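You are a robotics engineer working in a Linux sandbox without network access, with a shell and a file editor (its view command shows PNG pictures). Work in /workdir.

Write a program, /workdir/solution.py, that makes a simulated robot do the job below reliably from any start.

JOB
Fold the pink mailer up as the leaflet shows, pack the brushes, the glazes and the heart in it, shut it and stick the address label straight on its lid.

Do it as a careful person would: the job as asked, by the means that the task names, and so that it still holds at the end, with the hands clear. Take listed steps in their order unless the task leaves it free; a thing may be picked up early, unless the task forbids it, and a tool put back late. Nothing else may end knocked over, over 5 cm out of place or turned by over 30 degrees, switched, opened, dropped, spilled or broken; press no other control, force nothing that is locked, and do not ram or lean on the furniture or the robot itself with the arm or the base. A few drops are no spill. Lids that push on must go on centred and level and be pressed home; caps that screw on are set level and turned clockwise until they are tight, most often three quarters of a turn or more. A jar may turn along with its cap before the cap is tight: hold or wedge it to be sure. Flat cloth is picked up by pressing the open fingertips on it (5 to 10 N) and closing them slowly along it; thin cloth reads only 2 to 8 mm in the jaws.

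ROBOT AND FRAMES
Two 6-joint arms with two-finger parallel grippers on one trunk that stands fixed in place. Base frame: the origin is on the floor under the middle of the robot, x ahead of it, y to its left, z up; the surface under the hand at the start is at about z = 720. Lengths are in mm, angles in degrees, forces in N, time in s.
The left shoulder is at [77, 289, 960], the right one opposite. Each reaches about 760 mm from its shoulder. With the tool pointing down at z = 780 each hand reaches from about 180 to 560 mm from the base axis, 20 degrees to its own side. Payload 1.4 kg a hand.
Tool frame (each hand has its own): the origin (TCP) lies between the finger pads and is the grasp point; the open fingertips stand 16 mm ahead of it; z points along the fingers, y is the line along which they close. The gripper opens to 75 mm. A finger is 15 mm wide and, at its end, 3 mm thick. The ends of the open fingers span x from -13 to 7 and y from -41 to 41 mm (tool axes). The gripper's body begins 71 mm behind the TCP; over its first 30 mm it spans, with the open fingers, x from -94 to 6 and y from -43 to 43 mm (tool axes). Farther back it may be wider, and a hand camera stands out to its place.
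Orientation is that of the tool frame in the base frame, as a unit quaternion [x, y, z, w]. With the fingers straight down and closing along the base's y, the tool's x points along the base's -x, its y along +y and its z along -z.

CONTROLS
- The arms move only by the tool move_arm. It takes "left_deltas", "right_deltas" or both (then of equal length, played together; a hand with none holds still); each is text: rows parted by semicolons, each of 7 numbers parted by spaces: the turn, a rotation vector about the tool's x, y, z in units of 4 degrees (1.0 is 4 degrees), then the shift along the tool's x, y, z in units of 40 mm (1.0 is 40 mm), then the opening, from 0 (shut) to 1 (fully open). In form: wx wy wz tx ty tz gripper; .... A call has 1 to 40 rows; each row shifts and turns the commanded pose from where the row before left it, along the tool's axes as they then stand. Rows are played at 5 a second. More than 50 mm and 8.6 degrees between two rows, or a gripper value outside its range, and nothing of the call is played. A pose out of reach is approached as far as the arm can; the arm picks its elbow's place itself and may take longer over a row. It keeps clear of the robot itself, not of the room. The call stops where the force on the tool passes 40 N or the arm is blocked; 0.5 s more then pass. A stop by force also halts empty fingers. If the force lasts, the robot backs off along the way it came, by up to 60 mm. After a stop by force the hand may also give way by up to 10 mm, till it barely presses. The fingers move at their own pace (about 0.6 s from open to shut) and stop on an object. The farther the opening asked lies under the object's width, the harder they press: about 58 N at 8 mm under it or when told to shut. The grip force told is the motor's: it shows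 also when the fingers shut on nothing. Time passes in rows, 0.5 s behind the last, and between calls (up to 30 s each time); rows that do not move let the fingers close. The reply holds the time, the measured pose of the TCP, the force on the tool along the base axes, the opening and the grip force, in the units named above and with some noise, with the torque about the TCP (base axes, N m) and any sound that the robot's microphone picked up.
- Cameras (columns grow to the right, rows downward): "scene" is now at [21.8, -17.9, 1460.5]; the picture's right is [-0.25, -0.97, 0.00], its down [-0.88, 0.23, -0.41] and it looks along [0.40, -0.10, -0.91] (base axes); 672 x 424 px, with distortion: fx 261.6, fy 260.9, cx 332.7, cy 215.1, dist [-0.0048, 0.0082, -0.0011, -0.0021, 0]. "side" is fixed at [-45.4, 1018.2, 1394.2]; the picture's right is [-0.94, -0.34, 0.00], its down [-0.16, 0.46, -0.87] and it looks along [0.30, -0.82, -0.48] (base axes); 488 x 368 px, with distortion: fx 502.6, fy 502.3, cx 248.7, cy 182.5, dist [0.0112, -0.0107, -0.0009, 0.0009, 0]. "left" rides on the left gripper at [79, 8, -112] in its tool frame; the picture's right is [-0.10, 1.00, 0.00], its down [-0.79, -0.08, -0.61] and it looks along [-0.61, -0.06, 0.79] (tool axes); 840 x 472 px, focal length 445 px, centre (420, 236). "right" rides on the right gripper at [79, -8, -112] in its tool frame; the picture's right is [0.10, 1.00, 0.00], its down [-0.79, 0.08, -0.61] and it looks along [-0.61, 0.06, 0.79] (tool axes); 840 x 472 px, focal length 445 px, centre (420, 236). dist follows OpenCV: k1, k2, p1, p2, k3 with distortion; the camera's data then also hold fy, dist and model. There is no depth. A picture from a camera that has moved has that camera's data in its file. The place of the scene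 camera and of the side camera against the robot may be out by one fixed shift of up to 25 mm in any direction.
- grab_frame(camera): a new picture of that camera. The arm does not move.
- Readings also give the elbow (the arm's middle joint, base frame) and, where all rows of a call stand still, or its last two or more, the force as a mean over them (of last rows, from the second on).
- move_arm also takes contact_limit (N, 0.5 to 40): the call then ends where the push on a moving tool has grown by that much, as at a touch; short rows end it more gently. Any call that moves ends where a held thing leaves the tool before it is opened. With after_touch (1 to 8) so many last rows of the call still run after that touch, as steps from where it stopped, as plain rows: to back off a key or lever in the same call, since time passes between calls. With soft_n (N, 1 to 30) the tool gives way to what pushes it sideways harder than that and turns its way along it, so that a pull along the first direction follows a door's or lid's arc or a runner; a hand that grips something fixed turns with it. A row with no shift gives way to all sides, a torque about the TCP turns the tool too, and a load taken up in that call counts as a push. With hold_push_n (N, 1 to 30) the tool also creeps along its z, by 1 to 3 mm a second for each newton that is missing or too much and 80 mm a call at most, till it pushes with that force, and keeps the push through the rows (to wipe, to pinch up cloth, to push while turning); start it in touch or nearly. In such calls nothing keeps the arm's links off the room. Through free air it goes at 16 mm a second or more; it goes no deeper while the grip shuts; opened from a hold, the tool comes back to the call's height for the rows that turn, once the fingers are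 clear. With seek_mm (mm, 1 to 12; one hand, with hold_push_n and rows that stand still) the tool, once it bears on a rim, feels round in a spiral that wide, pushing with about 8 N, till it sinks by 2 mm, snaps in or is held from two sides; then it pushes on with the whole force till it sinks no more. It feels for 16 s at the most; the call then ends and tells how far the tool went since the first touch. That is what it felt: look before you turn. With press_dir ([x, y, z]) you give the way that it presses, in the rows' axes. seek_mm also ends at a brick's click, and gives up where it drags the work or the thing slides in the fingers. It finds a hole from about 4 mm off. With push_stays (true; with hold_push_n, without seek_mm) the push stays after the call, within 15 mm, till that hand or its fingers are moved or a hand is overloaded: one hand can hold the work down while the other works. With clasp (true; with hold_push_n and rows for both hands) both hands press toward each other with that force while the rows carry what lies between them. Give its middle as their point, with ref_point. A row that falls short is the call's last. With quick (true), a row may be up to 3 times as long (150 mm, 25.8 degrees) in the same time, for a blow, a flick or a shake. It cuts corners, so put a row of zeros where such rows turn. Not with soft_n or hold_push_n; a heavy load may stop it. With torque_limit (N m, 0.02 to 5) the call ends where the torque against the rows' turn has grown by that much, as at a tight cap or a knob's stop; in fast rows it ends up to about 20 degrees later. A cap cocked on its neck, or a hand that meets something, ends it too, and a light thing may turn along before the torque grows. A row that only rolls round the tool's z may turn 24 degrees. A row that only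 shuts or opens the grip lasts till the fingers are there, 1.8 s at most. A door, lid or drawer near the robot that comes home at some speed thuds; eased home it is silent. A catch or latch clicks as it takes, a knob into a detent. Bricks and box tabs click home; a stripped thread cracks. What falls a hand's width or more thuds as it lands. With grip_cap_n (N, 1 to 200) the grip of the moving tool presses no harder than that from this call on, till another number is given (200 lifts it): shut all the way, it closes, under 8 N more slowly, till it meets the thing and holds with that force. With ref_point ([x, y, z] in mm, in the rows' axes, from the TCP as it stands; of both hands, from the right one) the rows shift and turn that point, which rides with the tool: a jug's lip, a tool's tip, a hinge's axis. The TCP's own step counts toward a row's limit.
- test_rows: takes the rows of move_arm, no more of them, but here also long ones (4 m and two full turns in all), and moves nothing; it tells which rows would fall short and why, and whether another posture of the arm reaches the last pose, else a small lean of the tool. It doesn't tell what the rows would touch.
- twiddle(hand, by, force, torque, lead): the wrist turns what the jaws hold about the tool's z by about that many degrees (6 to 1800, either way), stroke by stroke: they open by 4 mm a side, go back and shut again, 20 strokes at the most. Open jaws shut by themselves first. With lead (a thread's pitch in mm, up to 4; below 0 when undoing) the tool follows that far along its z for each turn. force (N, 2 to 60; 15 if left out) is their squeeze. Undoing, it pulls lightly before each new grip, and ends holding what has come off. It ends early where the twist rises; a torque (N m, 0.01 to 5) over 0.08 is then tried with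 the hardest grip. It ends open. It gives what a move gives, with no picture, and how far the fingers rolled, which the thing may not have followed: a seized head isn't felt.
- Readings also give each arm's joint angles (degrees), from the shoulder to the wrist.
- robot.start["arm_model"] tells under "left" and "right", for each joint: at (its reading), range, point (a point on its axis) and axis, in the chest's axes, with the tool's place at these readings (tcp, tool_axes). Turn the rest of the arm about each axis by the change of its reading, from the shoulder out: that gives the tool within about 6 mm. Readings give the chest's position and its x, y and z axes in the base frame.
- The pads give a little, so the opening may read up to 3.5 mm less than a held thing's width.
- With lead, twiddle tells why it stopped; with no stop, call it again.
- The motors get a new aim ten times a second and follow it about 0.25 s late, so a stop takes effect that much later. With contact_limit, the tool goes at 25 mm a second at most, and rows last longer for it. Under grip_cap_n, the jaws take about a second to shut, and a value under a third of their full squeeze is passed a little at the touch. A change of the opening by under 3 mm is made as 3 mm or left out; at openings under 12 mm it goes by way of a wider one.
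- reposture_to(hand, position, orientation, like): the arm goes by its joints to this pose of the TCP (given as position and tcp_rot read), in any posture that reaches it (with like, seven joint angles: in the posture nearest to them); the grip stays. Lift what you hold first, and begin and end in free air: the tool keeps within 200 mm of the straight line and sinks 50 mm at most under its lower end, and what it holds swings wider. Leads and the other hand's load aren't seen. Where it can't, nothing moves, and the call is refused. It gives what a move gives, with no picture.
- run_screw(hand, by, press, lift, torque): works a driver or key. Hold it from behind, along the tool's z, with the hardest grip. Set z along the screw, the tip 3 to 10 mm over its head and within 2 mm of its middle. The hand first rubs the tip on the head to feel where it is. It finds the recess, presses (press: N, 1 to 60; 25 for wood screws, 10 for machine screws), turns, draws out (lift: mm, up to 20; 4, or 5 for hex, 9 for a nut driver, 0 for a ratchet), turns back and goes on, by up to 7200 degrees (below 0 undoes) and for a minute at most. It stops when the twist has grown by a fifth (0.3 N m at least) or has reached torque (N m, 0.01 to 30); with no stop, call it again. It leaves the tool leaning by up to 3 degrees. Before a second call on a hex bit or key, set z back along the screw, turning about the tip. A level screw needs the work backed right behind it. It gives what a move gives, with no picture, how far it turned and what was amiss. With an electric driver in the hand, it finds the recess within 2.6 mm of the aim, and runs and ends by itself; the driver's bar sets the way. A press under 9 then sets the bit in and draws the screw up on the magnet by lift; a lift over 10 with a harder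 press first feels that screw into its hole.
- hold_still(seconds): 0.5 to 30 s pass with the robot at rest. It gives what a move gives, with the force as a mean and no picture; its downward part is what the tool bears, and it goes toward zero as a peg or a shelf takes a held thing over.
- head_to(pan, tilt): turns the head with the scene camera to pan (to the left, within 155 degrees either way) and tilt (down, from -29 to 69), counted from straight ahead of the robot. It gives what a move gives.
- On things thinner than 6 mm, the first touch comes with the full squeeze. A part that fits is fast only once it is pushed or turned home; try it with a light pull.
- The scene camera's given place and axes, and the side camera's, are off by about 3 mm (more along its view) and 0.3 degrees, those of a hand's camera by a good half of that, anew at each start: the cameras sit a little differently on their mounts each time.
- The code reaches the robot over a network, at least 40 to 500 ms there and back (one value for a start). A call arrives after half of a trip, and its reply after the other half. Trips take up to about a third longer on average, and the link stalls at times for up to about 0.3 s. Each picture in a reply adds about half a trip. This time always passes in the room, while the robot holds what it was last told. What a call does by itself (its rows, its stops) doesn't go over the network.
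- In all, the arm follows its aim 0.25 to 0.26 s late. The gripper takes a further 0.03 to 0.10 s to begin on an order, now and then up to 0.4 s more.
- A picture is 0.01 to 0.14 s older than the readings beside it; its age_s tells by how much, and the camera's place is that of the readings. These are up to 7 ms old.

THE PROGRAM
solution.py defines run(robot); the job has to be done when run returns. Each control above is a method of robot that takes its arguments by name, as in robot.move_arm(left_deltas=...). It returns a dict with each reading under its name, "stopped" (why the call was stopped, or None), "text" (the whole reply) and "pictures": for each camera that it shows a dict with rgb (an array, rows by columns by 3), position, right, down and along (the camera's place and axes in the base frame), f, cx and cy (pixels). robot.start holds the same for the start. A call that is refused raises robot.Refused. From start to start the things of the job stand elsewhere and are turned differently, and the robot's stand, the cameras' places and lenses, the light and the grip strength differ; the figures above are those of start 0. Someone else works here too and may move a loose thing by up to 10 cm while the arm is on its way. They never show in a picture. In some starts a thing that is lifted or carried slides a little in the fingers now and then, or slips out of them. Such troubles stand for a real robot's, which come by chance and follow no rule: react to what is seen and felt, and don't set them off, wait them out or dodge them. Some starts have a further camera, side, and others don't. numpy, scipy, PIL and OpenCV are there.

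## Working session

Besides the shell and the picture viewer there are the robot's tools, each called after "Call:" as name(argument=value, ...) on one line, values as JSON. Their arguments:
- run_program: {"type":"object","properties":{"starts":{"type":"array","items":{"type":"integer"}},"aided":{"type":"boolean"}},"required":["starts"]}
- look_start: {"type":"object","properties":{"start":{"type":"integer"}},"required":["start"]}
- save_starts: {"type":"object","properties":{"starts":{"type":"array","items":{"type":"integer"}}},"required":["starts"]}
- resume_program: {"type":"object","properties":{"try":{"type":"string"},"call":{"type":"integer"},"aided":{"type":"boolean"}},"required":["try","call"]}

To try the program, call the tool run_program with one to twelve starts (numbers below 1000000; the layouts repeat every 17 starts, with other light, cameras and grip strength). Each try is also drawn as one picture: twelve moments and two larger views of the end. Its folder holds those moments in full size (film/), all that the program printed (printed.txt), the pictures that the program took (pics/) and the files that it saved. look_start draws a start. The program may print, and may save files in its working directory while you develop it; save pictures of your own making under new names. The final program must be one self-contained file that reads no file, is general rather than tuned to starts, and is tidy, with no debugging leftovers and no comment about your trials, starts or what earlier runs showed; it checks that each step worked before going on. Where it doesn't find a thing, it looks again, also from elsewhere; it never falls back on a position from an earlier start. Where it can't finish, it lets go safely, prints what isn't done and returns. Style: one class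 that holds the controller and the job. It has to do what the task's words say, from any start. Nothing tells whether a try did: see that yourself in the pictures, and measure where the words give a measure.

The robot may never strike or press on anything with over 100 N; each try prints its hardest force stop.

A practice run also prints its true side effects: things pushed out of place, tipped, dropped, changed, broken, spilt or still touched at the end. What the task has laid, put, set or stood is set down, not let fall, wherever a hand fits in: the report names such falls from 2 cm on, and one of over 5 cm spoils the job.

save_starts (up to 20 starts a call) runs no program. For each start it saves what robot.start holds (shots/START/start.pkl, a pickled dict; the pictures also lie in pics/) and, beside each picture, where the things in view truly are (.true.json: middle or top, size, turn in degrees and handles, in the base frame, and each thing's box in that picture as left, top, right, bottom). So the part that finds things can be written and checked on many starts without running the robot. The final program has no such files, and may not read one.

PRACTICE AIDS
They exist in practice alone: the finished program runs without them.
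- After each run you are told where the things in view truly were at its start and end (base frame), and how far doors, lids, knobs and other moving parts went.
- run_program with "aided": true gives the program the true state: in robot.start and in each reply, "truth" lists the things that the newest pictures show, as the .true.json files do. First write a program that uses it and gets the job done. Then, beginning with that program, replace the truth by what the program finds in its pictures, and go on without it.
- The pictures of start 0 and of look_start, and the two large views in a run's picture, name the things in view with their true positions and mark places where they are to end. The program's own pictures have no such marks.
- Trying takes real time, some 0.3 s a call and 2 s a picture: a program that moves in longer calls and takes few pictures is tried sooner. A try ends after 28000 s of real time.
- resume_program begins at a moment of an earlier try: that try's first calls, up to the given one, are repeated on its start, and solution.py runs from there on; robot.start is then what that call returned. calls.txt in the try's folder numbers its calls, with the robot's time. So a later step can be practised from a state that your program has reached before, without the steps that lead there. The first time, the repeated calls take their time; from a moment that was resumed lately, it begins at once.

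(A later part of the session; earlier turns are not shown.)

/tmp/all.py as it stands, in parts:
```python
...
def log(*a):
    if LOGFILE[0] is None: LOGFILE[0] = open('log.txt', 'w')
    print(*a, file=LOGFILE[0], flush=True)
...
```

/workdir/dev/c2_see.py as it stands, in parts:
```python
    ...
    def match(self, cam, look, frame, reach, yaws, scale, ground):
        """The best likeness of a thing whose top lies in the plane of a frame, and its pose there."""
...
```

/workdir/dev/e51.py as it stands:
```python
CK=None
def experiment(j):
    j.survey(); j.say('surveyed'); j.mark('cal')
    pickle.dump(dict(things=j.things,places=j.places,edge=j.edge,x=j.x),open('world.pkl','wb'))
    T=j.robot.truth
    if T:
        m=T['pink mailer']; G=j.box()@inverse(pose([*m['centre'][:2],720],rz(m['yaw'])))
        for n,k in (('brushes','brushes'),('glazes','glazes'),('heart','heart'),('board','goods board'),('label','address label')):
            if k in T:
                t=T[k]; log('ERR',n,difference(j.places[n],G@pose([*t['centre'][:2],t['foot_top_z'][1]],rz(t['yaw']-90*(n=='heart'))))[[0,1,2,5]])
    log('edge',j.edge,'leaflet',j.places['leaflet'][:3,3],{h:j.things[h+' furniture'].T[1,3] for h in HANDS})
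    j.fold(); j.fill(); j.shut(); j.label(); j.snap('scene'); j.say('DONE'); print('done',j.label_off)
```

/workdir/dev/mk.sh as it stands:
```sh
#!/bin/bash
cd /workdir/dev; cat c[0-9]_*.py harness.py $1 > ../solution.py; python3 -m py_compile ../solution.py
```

View /tmp/m.png

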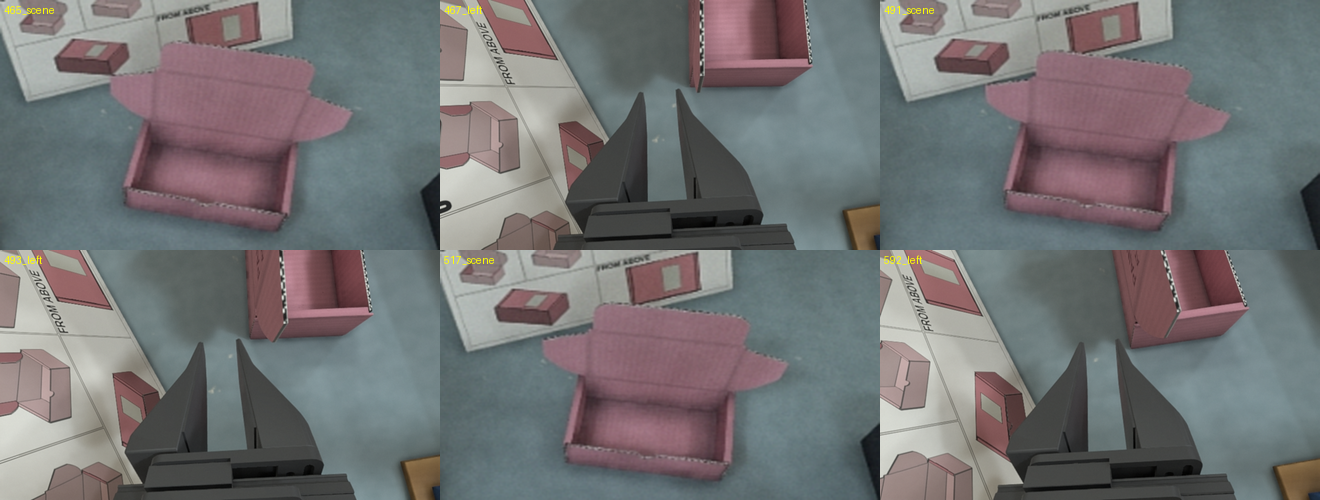

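```bash
cd /workdir; grep -n "wing'" dev/c0_head.py | cut -c1-200; grep -n -i "WING" dev/c0_head.py | head -5 | cut -c1-200; for r in 095_start105 095_start99; do echo == $r; awk '/MARK tray/{f=1} f{print} /STEP bending the wing/{if(f&&++n==2)exit}' runs/$r/log.txt | sed -E 's/lfe[0-9]+ lbe.* ri[0-9]+//; s/[lr][fb]e-[0-9] //g' | grep -v "rehearsed\|watched" | cut -c1-150; done; grep -h "STEP bending the wing" runs/0[89]*/log.txt | grep -oE " [lr]w-?[0-9]+" | grep -vE "w(8[5-9]|9[0-9])" | sort | uniq -c | sort -k2 | tr '\n' ' '
```

```text
205:                ('wing', 'lid', 87.7, [(87.7, 124), (97, 126.3), (105, 130), (115, 138), (128.3, 152.7),
96:def between(A, B, step, swing):
97:    """Poses after A up to B, at most `step` mm and `swing` degrees apart."""
99:    n = int(max(1, np.ceil(np.linalg.norm(d[:3]) / step), np.ceil(np.linalg.norm(d[3:]) / swing)))
205:                ('wing', 'lid', 87.7, [(87.7, 124), (97, 126.3), (105, 130), (115, 138), (128.3, 152.7),
== 095_start105
MARK tray call 442 time 1195 cpu 190
  track left 121 0.93 moved [ 0.4 -0.8 -0.1]
#448 t1218 pinched l miss[-0.2 -0.   1.1] F[1 1 3] o2 | box[516, -73, 725] y-86 t4
#453 t1225 dragged l miss[ 1.3 -1.9  0.7] F[-1 -1  3] o2 | box[429, -14, 725] y-92 t3
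  realign left [ -0.9 -10.6  -3.7]
  track scene 425 0.93 moved [-3.5  2.9  0.2]
  track left 230 0.80 moved [ 3.1  0.3 -0. ]
#463 t1250 holds r miss[ 2.4 -5.2 -5.6] F[-1  0 18] o29 | 
#464 t1252 wing 0 l miss[-1.1  0.3 -0.7] F[ 0 -1  1] o21 | 
#465 t1254 wing 10 l miss[-0.2  2.5 -4.5] F[-1  3 -1] o30 | B90 lw6
#466 t1255 wing 35 l miss[-4.7  9.7 -4.2] F[-1  4 -3] o45 | B91 lw17
#467 t1256 wing 60 l miss[-6.4  6.3 -3.4] F[-3  3 -2] o55 | box[423, -12, 721] y-91 t0 lw40
#468 t1257 wing 90 l miss[-7.8  6.9 -2.5] F[-5  2 -2] o51 | lw64
#469 t1259 wing 112 l miss[-14.5  12.1  -0.9] F[-7 -1  0] o42 | lw68
#470 t1260 wing 132 l miss[-16.5  14.6  -1.5] F[-7  1  0] o30 | box[424, -16, 721] y-93 t0 lw36
#472 t1262 wing 155 l miss[-8.2 10.1 -2. ] F[-9  2  2] o17 | box[427, -23, 721] y-97 t0 lw35
#473 t1270 held l miss[-7.3 10.9 -2.3] F[-9  3  1] o16 | box[427, -24, 721] y-97 t0
  realign left [15.5 -4.5  1.2]
  track scene 408 0.94 moved [-10.7  -6.1   1.7]
  gauge left wing expected 45 likely [40. 64.] range 302
#484 t1294 STEP bending the wing by 80 degrees | box[415, -20, 721] y-89 t0 F90 B90  lw35 | off [-10.6  -2.7  -0.8] li+5 lw+9 
  track left 251 0.83 moved [-1.3 -1.6  0.3]
#489 t1315 holds r miss[ 4.6 -5.2 -5.3] F[ 0  0 21] o30 | 
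#491 t1318 wing 0 l miss[-1.1  0.3 -1.5] F[0 0 1] o20 | 
#492 t1319 wing 10 l miss[-0.5 -1.6 -2.9] F[ 0  3 -2] o30 | 
#493 t1321 wing 35 l miss[-2.1  1.3 -1.8] F[0 2 0] o45 | lw42
#494 t1322 wing 60 l miss[-0.9  1.1 -0.6] F[-2  3 -3] o55 | lw61
#495 t1323 wing 90 l miss[-2.8  0.3 -0.9] F[-3  3 -2] o52 | lw84
#496 t1324 wing 112 l miss[-1.9 -1.6 -0.6] F[-2 -2  0] o42 | lw114
#497 t1325 wing 132 l miss[-0.9 -2.1 -0.1] F[-1 -2  1] o30 | B89 L-3 lw134
#499 t1327 wing 155 l miss[-0.1 -0.8  1. ] F[-2 -2  0] o16 | L-2 lw156
#500 t1336 held l miss[ 0.4 -0.8  1. ] F[-2 -1  0] o16 | lw157
  track scene 438 0.95 moved [0.2 0.3 0.1]
  gauge left wing expected 94 likely [ 88. 108.] range 496
#509 t1358 STEP bending the wing by 80 degrees | box[415, -20, 721] y-89 t0 F90 B89  lw93 | off [-11.6  -4.   -0.4] li+5 
== 095_start99
MARK tray call 504 time 1228 cpu 131
  track left 210 0.81 moved [-0.5  0.8 -0. ]
#510 t1250 holds r miss[ 1.7 -6.3 -2.9] F[-1 -1 21] o30 | B89
#512 t1253 wing 0 l miss[-1.4 -0.5 -2. ] F[-1  3  0] o20 | 
#513 t1255 wing 10 l miss[-1.2  3.2 -0.3] F[0 4 0] o30 | B90 lw5
#514 t1256 wing 35 l miss[-6.2  9.6 -0.3] F[-2  6 -2] o45 | B91 lw17
#515 t1257 wing 60 l miss[-5.4  7.1  1. ] F[-2  4 -3] o54 | lw42
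#516 t1259 wing 90 l miss[-7.1  7.2  1.9] F[-4  4 -1] o51 | lw67
#517 t1260 wing 112 l miss[-15.7  15.    4.2] F[-8  2  1] o42 | L7 lw49
#518 t1261 wing 132 l miss[-19.2  15.9   3.1] F[-8 -2  1] o30 | box[409, -75, 721] y-98 t0 L6 lw34
#520 t1263 wing 155 l miss[-10.9  12.6   1.3] F[-9  5  0] o17 | box[413, -83, 721] y-103 t0 L3 lw33
#521 t1272 held l miss[-10.5  12.8   0.8] F[-9  4  0] o17 | 
  !524 ['the right forearm leant on something, up to 5 N']
  realign left [16.9 -5.6  2.2]
  track scene 433 0.87 moved [-3.9 -6.2 -0.6]
  gauge left wing expected 50 likely [36. 68.] range 238
#531 t1292 STEP bending the wing by 80 degrees | box[404, -80, 721] y-97 t0 F89 B90  lw33 | off [-3.3 -1.1 -1. ] lw+16 
  track left 214 0.88 moved [ 0.2 -0.7  0.7]
#536 t1314 holds r miss[ 1.3 -8.1 -3.7] F[ 1 -1 21] o30 | 
#538 t1317 wing 0 l miss[-0.5 -1.1 -2. ] F[ 0  1 -1] o20 | box[405, -80, 721] y-97 t0
#539 t1319 wing 10 l miss[ 0.2 -1.6 -0.4] F[ 0  2 -1] o31 | 
#540 t1320 wing 35 l miss[-2.   2.   1.6] F[1 0 0] o45 | lw41
#541 t1321 wing 60 l miss[0.2 1.6 1.2] F[-2  3 -1] o55 | lw61
#542 t1323 wing 90 l miss[-2.2  1.5  1.8] F[-2  2  0] o52 | lw85
#543 t1324 wing 112 l miss[-0.4 -1.2  4.2] F[-3 -5  1] o42 | B89 lw116
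#544 t1325 wing 132 l miss[-0.3 -1.9  5.1] F[-2 -3  1] o31 | L-3 lw133
#546 t1328 wing 155 l miss[1.5 0.3 5.3] F[-1 -2  0] o18 | L-2 lw156
#547 t1336 held l miss[2.  0.2 5.1] F[-1 -2  1] o18 | 
  track scene 462 1.00 moved [ 0.2 -0.2  0.2]
  gauge left wing expected 94 likely [ 88. 108.] range 409
#556 t1356 STEP bending the wing by 80 degrees | box[405, -80, 721] y-97 t0 F89 B89  lw92 | off [-3.9 -2.  -0.2] 
      2  lw-4       1  lw-5       1  lw14       1  lw15       1  lw20       1  lw21       1  lw23       2  lw24       1  lw26       1  lw27       1  lw29       1  lw33       1  lw35       1  lw37       1  lw38       1  lw39       1  lw6       1  lw8       1  rw-4       1  rw-6       1  rw17       1  rw21       1  rw25       1  rw28       2  rw30       2  rw31       1  rw82 
```

```bash
cd /workdir; sed -n 205,207p dev/c0_head.py; grep -n -A42 "def swing" dev/c5_fold.py | cut -c1-150; sed -n 194,234p dev/c4_plan.py; grep -n -A14 "def gauge" dev/c2_see.py; bash dev/mk.sh e51.py
```

```text
                ('wing', 'lid', 87.7, [(87.7, 124), (97, 126.3), (105, 130), (115, 138), (128.3, 152.7),
                                       (141.1, 174.5), (141.1, 212), (87.7, 230.5)])):
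            panels[f'{hand} {name}'] = (parent, (s * x, 0), (0, -s), [(s * u, v) for u, v in outline][::s])
348:    def swing(self, hand, name, states, rests):
349-        """Bends a front ear or the flap far round by its faces, and back to about where it will rest."""
350-        path = self.pinch_path(hand, name, states, ['front'] * ('ear' in name))
351-        avoid = self.occupied(hand, path, PINCH)
352-        if name == 'flap':
353-            holder = self.wall_hold(OTHER[hand], states[::3], avoid)
354-        else:
355-            holder = self.floor_hold(OTHER[hand], states[::2], avoid, (0, 90, 160))
356-        yield
357-        path = self.approach(hand, path, PINCH)
358-        self.hold(holder)
359-        self.unfinished.add(name)
360-        self.pinch(hand, name, path)
361-        for state, T in zip(states[1:], path[3:]):
362-            self.move(hand, T, step=8, swing=6, firm=name in self.unfinished)
363-            self.bent(name, state[name])
364-            self.say('swing %d' % state[name], hand)
365-            if state[name] == max(other[name] for other in states):
366-                self.take(self.robot.hold_still(seconds=4 if name == 'flap' else 25))
367-                self.unfinished.discard(name)
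368-        self.unpinch(hand)
369-        self.expect(rests, 5)
370-        self.rest(hand)
371-        self.let_go(holder.hand)
372-        self.watch(name)
373-
374-    def fold_front_ear(self, hand):
375-        name, front = hand + ' front ear', self.angles()['front']
376-        angles = [a for a in (35, 70, 100, 130) if a > self.angles()[name] - 25]
377-        return self.swing(hand, name, [{name: a, 'front': max(front, 86)} for a in (*angles, 162, 125, 94)], {name: 94})
378-
379-    def handles(self):
380-        """The hands, and the standing panels, by which the mailer can be dragged."""
381-        folds = self.angles()
382-        if self.carrier:
383-            return [] if self.arms[self.carrier].retreat else [(self.carrier, None)]
384-        if max(folds['left outer'], folds['right outer']) > 80:
385-            return [(hand, 'front') for hand in HANDS if folds['lid'] < 30]
386-        pairs = ('right', 'right'), ('left', 'left'), ('right', 'left'), ('left', 'right')
387-        return [(hand, side + ' back ear') for hand, side in pairs if folds[side + ' back ear'] > 70]
388-
389-    def drag(self, way, hand, name):
390-        """Slides the mailer along a way by a standing panel or, without one, by what the hand holds already."""
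    def refit(self, cam, creases):
        """Fits the estimate to a picture, after checking the angles of these creases. Returns whether it fits."""
        self.loosen(3, 1.5)
        x, P = self.x.copy(), self.P.copy()
        found = self.track(cam) or (cam.name == 'scene' and self.search_mailer(cam, 45) and self.track(cam))
        for _ in range(3):
            if not sum(self.gauge(cam, name) for name in creases):
                break
            gauged = {name: self.angles()[name] for name in creases}
            self.x[BOX.stop:], self.P = x[BOX.stop:], P.copy()
            self.x[BOX] = self.x[BOX] if cam.name == 'scene' else x[BOX]
            self.loosen(5, 2)
            self.expect(gauged, 6)
            found = self.track(cam)
        return found

    def rethink(self, cam, creases):
        """Seeks the mailer anew, at any turn and any angle of its large panels. Returns whether the best fit will do."""
        x, P = self.x, self.P
        fits = [(self.misfit(cam) - 0.04, x, P)]
        guesses = [{name: angle} for name in ('back', 'lid') if name in creases for angle in np.linspace(*SPANS[name], 7)]
        for guess in ({}, *guesses):
            self.x, self.P = x.copy(), P.copy()
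            self.expect(guess, 10)
            if self.search_mailer(cam, 45 if guess else 180) and self.refit(cam, creases):
                fits.append((self.misfit(cam), self.x, self.P))
        misfit, self.x, self.P = min(fits, key=lambda fit: fit[0])
        self.note('rethought', ['%.2f' % fit[0] for fit in fits])
        return misfit < 0.25

    def watch(self, *creases):
        """Finds the mailer anew from the head, and checks the angles of these creases."""
        for pan in (0, 15, -15):
            if pan:
                self.take(self.robot.head_to(pan=pan, tilt=62))
            cam = self.shot('scene')
            if (self.refit(cam, creases) and self.misfit(cam) < 0.15) or self.rethink(cam, creases):
                self.say('watched')
                return cam
        raise Failed('the mailer is not to be seen')

232:    def gauge(self, cam, name):
233-        """Corrects a crease's angle if another one fits the pink in a picture better. Returns whether it did."""
234-        T, votes, folds = inverse(self.box()) @ self.camera(cam), self.votes(cam), self.angles()
235-        angles = np.arange(*SPANS.get(name.split()[-1], (0, 111)), 4.0)
236-        fit = np.array([(votes * self.silhouette(cam, T, panel_poses({**folds, name: a}))).sum() for a in angles])
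237-        panel = 2500 * (cam.fx / np.linalg.norm(T[:3, 3])) ** 2
238-        likely = angles[fit >= fit.max() - 15 - 0.2 * min(np.ptp(fit), panel)]
239-        self.note('gauge', name, 'expected %.0f' % folds[name], 'likely', likely[[0, -1]], 'range %.0f' % np.ptp(fit))
240-        wrong = np.abs(likely - folds[name]).min() > 4
241-        if wrong:
242-            self.expect({name: angles[fit.argmax()]}, 6)
243-        return wrong
244-
245-    # ------------------------------------------------------------ finding the other things
246-
```

```bash
cd /workdir; python3 - <<'E'
from PIL import Image, ImageDraw
W=Image.new('RGB',(1320,250))
for i,n in enumerate(['513_scene','515_left','541_scene']):
    im=Image.open(f'runs/099_start140/pics/{n}.png').convert('RGB')
    if 'scene' in n: w,h=im.size; im=im.crop((int(w*.33),int(h*.25),int(w*.69),int(h*.63)))
    im=im.resize((440,250),Image.LANCZOS); ImageDraw.Draw(im).text((4,4),n,fill=(255,255,0)); W.paste(im,((i%3)*440,(i//3)*250))
W.save('/tmp/m.png')
E
```

```text
(no output)
```

View /tmp/m.png

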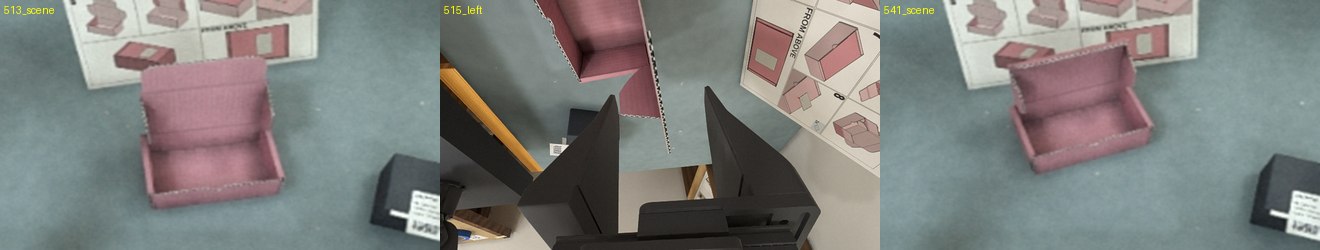

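```bash
cd /workdir; python3 - <<'E'
import re,glob,numpy as np
rows=[]
for f in sorted(glob.glob('runs/08[3-9]*/log.txt')+glob.glob('runs/09*/log.txt')):
    st={}; cur=None; seen=set()
    for l in open(f):
        m=re.match(r'#\d+ t\d+ (wing (\d+)|held) ([lr]) miss\[(.*?)\] F\[(.*?)\] o(\d+) \|(.*)',l)
        for k,v in re.findall(r'\b(lw|rw|L|B)(-?\d+)\b',l.split('|')[1] if '|' in l else ''): st[k]=int(v)
        if not m: continue
        h=m[3]; s=1 if h=='r' else -1
        if m[2]=='0': cur=dict(run=f[5:-8],h=h,first=h not in seen); seen.add(h)
        if cur is None: continue
        a=m[2] or 'end'; mi=np.array(m[4].split(),float)*[s,1,1]; F=np.array(m[5].split(),float)*[s,1,1]
        cur[a]=(st.get(h+'w',0),mi,F,st.get('L',0))
        if a=='end': rows.append(cur); cur=None
F=[r for r in rows if r['first']]
for h in 'lr':
  for ok in (1,0):
    R=[r for r in F if r['h']==h and (r['end'][0]>140)==ok]
    print(h,'ok' if ok else 'FAIL',len(R))
    for a in ('10','35','60','90','112'):
        if R: print('   ',a,'angle %.0f±%.0f'%(np.mean([r[a][0] for r in R]),np.std([r[a][0] for r in R])),'miss',np.mean([r[a][1] for r in R],0).round(1),'F',np.mean([r[a][2] for r in R],0).round(1))
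print([(r['run'][-8:],r['h'],[r[a][0] for a in ('10','35','60','90','112','end')]) for r in F if r['end'][0]<=140])
print('repeats',[(r['end'][0]) for r in rows if not r['first']])
E
```

```text
l ok 25
    10 angle 6±1 miss [ 1.1  2.1 -3.8] F [ 0.4  3.  -1.4]
    35 angle 22±4 miss [ 5.   8.2 -3.7] F [ 1.6  4.2 -1.7]
    60 angle 50±4 miss [ 2.8  4.2 -2.7] F [ 2.3  2.7 -0.9]
    90 angle 82±6 miss [ 3.2  2.  -1.6] F [ 3.   1.  -0.2]
    112 angle 114±3 miss [ 0.8 -2.7 -1.7] F [ 2.5 -1.4  0.2]
l FAIL 12
    10 angle 6±1 miss [ 1.8  2.4 -3.4] F [ 0.8  3.  -1.2]
    35 angle 17±3 miss [ 6.   9.  -2.9] F [ 1.3  4.3 -1.8]
    60 angle 38±7 miss [ 5.   7.4 -1.1] F [ 2.3  3.7 -1.3]
    90 angle 50±19 miss [ 7.3 11.1  1.8] F [ 4.4  1.9 -0.4]
    112 angle 36±21 miss [10.3 14.2  2.3] F [5.6 0.7 1.2]
r ok 31
    10 angle 7±1 miss [-0.7  1.8 -4. ] F [ 0.7  3.3 -1.5]
    35 angle 22±4 miss [ 3.3  8.9 -3.4] F [ 1.3  4.8 -1.7]
    60 angle 51±6 miss [ 3.1  4.1 -3.1] F [ 3.   2.7 -0.7]
    90 angle 86±5 miss [ 2.3  0.6 -3.2] F [ 3.   1.7 -0.7]
    112 angle 114±2 miss [ 0.2 -4.2 -3.7] F [ 2.4 -0.1 -0.5]
r FAIL 6
    10 angle 5±1 miss [ 0.2  3.5 -1.5] F [ 0.3  3.2 -1.2]
    35 angle 16±1 miss [ 4.2 11.6 -0.2] F [ 1.8  4.5 -1.3]
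    60 angle 40±3 miss [4.2 9.1 0.3] F [ 3.   2.7 -0.7]
    90 angle 50±13 miss [ 7.6 13.7  2.9] F [ 5.3  2.8 -0.2]
    112 angle 36±18 miss [10.8 15.6  4. ] F [6.2 1.8 0.2]
[('_start57', 'l', [6, 19, 42, 68, 46, 37]), ('_start65', 'l', [7, 16, 40, 59, 30, 27]), ('_start65', 'r', [6, 18, 42, 62, 60, 30]), ('_start67', 'r', [5, 14, 36, 46, 22, 21]), ('_start67', 'l', [6, 18, 38, 46, 23, 22]), ('_start68', 'l', [6, 22, 45, 64, 78, 38]), ('_start72', 'r', [4, 15, 44, 53, 25, 25]), ('_start73', 'l', [6, 21, 44, 52, 24, 23]), ('_start74', 'l', [5, 15, 36, 25, 16, 16]), ('_start76', 'r', [5, 16, 37, 23, 17, 17]), ('_start80', 'l', [6, 16, 42, 68, 47, 37]), ('_start88', 'l', [4, 13, 24, 16, 9, 9]), ('_start91', 'l', [6, 20, 44, 57, 27, 26]), ('start101', 'r', [7, 15, 40, 59, 30, 28]), ('start105', 'l', [6, 17, 40, 64, 68, 35]), ('_start93', 'l', [7, 14, 21, 18, 15, 17]), ('_start93', 'r', [5, 15, 40, 60, 62, 31]), ('_start99', 'l', [5, 17, 42, 67, 49, 33])]
repeats [156, 158, 155, 155, 29, 155, 153, 30, 31, 158, 157, 157, 156, 157, 14, 20, 24, 157, 155, 155, 157, 24, 159, 156, 156]
```

```bash
cd /workdir; cat dev/c6_lid.py
```

```text
    # ------------------------------------------------------------ the lid

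    def fold_wing(self, hand):
        """One finger curls a wing forward; the other one then backs the lid, and the two overfold the crease."""
        s, name = SIDE[hand], hand + ' wing'
        frame = self.crease(name) @ pose(R=rz(90 * s))      # x to the right, y up the lid, z toward the tray
        # The wing's angle, the front fingertip's place outside the crease and before the lid, the opening.
        curl = [(0, 36, -14, 20), (10, 36, 12, 30), (35, 30, 34, 45), (60, 19, 42, 55), (90, 0, 40, 52),
                (112, -15, 32, 42), (132, -26, 25, 30), (155, -31, 14.5, 17)]

        def plan(height, lean, askew):
            R = rx(-90) @ rz(90 - 90 * s + s * askew) @ ry(lean) @ DOWN
            poses = [frame @ pose([s * out, 122 + height, ahead], R) @ pose([-7, s * gap / 2, -TIP])
                     for _, out, ahead, gap in curl]
            coming, going = (pose(frame[:3, :3] @ shift) for shift in ([s * 30, 30, -5], [s * 50, 20, 0]))
            return [coming @ poses[0], *poses, going @ poses[3]]

        stages = [dict(opening=gap, touch='card', folds={name: angle}, ignore=[name, 'lid'])
                  for angle, _, _, gap in (curl[0], *curl, curl[3])]
        path = plan(*self.choose(hand, plan, [(58, 64, 72), (42, 55, 70), (-4, 2, 18)], stages))
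        hold = OTHER[hand], [{}, {name: 90}, {name: 150}], self.occupied(hand, path, 50)
        holder = self.wall_hold(*hold) if self.stowed else self.floor_hold(*hold, (-10, 25, 60), 19, 30)
        yield
        path = self.approach(hand, path, curl[0][3])
        self.hold(holder)
        for T, (angle, _, _, gap) in zip(path[1:], curl):
            self.move(hand, T, opening=gap, ramp=True, push=frame[:3, 0] * -s * 1.5 * (angle > 50), step=7, firm=False)
            if angle in (0, 155):
                self.settle(hand, within=2, tries=1)
            self.say('wing %d' % angle, hand)
        self.take(self.robot.hold_still(seconds=8))
        self.unfinished.discard(name)
        self.say('held', hand)
        for k in (6, 5, 4):
            self.move(hand, path[1 + k], opening=curl[k][3], ramp=True, push=[0, 0, 0], step=10, firm=False)
        self.move(hand, path[-1], step=12)
        self.expect({name: 88}, 10)
        self.rest(hand)
        self.let_go(holder.hand)
        self.watch(name)

    def fold_flap(self, hand):
        states = ((20, 0), (50, -16), (75, -32), (100, -48), (122, -60), (148, -72), (118, -55), (85, -38))
        return self.swing(hand, 'flap', [{'flap': flap, 'lid': lid} for flap, lid in states], {'flap': 81, 'lid': -32})

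    def shut_lid(self, hand):
        """Takes lid and flap between the jaws, bends the flap in past the front wall and presses the lid home."""
        s, open_at = SIDE[hand], 90 - self.angles()['lid']

        def heading(angle):
            return np.array([0, -np.cos(np.radians(angle)), np.sin(np.radians(angle))])

        def spots(rise, bend):
            """The crease of the flap, and where the fingertips bear on the lid and on the flap."""
            edge = np.array([0, 59, 64.25]) + 114.5 * heading(rise)
            return (edge, edge - (27 if rise < 40 else 22) * heading(rise) + CARD / 2 * heading(rise + 90),
                    edge + 32 * heading(rise - bend) + CARD / 2 * heading(rise - bend + 90))

        steps = []      # the rear fingertip's place, the hand's lean toward the front, the opening, the creases
        for rise, behind in ((open_at, 12), ((open_at + 82) / 2, 2), (82, 1)) if open_at > 75 else ():
            steps.append((spots(rise, 80)[0] + 22 * heading(-100) + [0, behind, 0], 8, 75, rise, 80))
        steps += [(spots(rise, 80)[1], lean, 75, rise, 80) for rise, lean in ((64, -2), (50, -6), (38, 0))
                  if rise < max(open_at + 8, 40)]
        for rise, bend in ((38, 88), (38, 101), (37, 113), (36, 124), (28, 123), (22, 118), (18, 114)):
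            _, rear, front = spots(rise, bend)
            lean = np.degrees(np.arctan2(*(rear - front)[:0:-1]))
            steps.append((rear, lean, np.linalg.norm(rear - front), rise, bend))
        steps += [(spots(rise, 90)[1], lean, gap, rise, 98)
                  for rise, lean, gap in ((16, 18, 50), (14, 4, 62), (8, 2, 64), (1, 2, 64))]

        def plan(across, outward):
            poses = [self.box() @ pose(rear + [s * across, 0, 0], rx(lean) @ ry(s * outward) @ rz(90 + 90 * s) @ DOWN)
                     @ pose([-1.5, s * gap / 2, -TIP]) for rear, lean, gap, _, _ in steps]
            return [poses[0] @ pose([0, 0, -70]), *poses]

        stages = [dict(opening=gap, touch='card', folds={'lid': 90 - rise, 'flap': bend}, ignore=['lid', 'flap'])
                  for _, _, gap, rise, bend in (steps[0], *steps)]
        path = plan(*self.choose(hand, plan, [(10, 30, 45), (0, 20, 35)], stages))
        holder = self.wall_hold(OTHER[hand], [stage['folds'] for stage in stages[1::3]], self.occupied(hand, path[::2], 75))
        if self.handles():
            self.label_plan('right')    # the mailer cannot be slid once it is shut
        yield
        path = self.approach(hand, path, 75)
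        self.hold(holder)
        for k, (_, _, gap, rise, bend) in enumerate(steps, 1):
            push = heading(rise - 90) * np.interp(rise, (50, 110), (2.5, 0))
            push += heading(rise - bend - 90) * (bend - 80) / 16 * (rise > 17)
            self.move(hand, path[k], opening=gap, ramp=True, step=7, firm=False, push=self.box()[:3, :3] @ push)
            if rise == open_at or 17 < rise < 40:
                self.settle(hand, within=2, tries=2)
            self.say('shut %d %d' % (rise, bend), hand)
            if bend == 80 and np.linalg.norm(self.miss(hand)) > 19:
                self.move(hand, *path[k - 1::-1], push=[0, 0, 0], firm=False)
                self.unfinished |= {side + ' wing' for side in HANDS}
                raise Failed('a wing catches on its wall')
        self.move(hand, push=[0, 0, -12])
        self.take(self.robot.hold_still(seconds=8))
        self.say('pressed', hand)
        self.move(hand, push=[0, 0, 0])
        self.move(hand, pose([0, 0, 55]) @ self.arms[hand].goal, step=10)
        self.expect(SHUT, 3)
        self.let_go(holder.hand)
        self.check_lid(hand)

    def press_lid(self, hand):
        """Holds a lid that has sprung back down for a while, with shut fingertips."""
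        def plan(twist, forward, leftward):
            T = self.standing(tilted(forward, leftward, twist), apply(self.box(), [-30, -25, 65.5]))
            return [pose([0, 0, 55]) @ T, T]

        ranges = [(-180, 0, 180), (-30, 10, 45), (-40, 0, 40)]
        T = plan(*self.choose(hand, plan, ranges, [dict(opening=0, touch='card', folds=SHUT)] * 2))[1]
        yield
        self.hold(SimpleNamespace(hand=hand, pose=T, opening=0, force=12), 55)
        self.take(self.robot.hold_still(seconds=25))
        self.expect(SHUT, 3)
        self.let_go(hand)
        self.check_lid(hand)

    def check_lid(self, hand):
        """Sees from the side how far the lid is down."""
        self.rest(hand)
        for hand in (hand, OTHER[hand]):
            with suppress(Failed):
                way = self.box()[:3, :3] @ [-SIDE[hand], 0, -0.6]
                cam = self.look(hand, apply(self.box(), [0, 0, 70]), way, (200, 240, 330))
                self.rest(hand)
                if self.refit(cam, ['lid', 'flap']):
                    self.say('lid checked')
                    return
        self.watch('lid')
```

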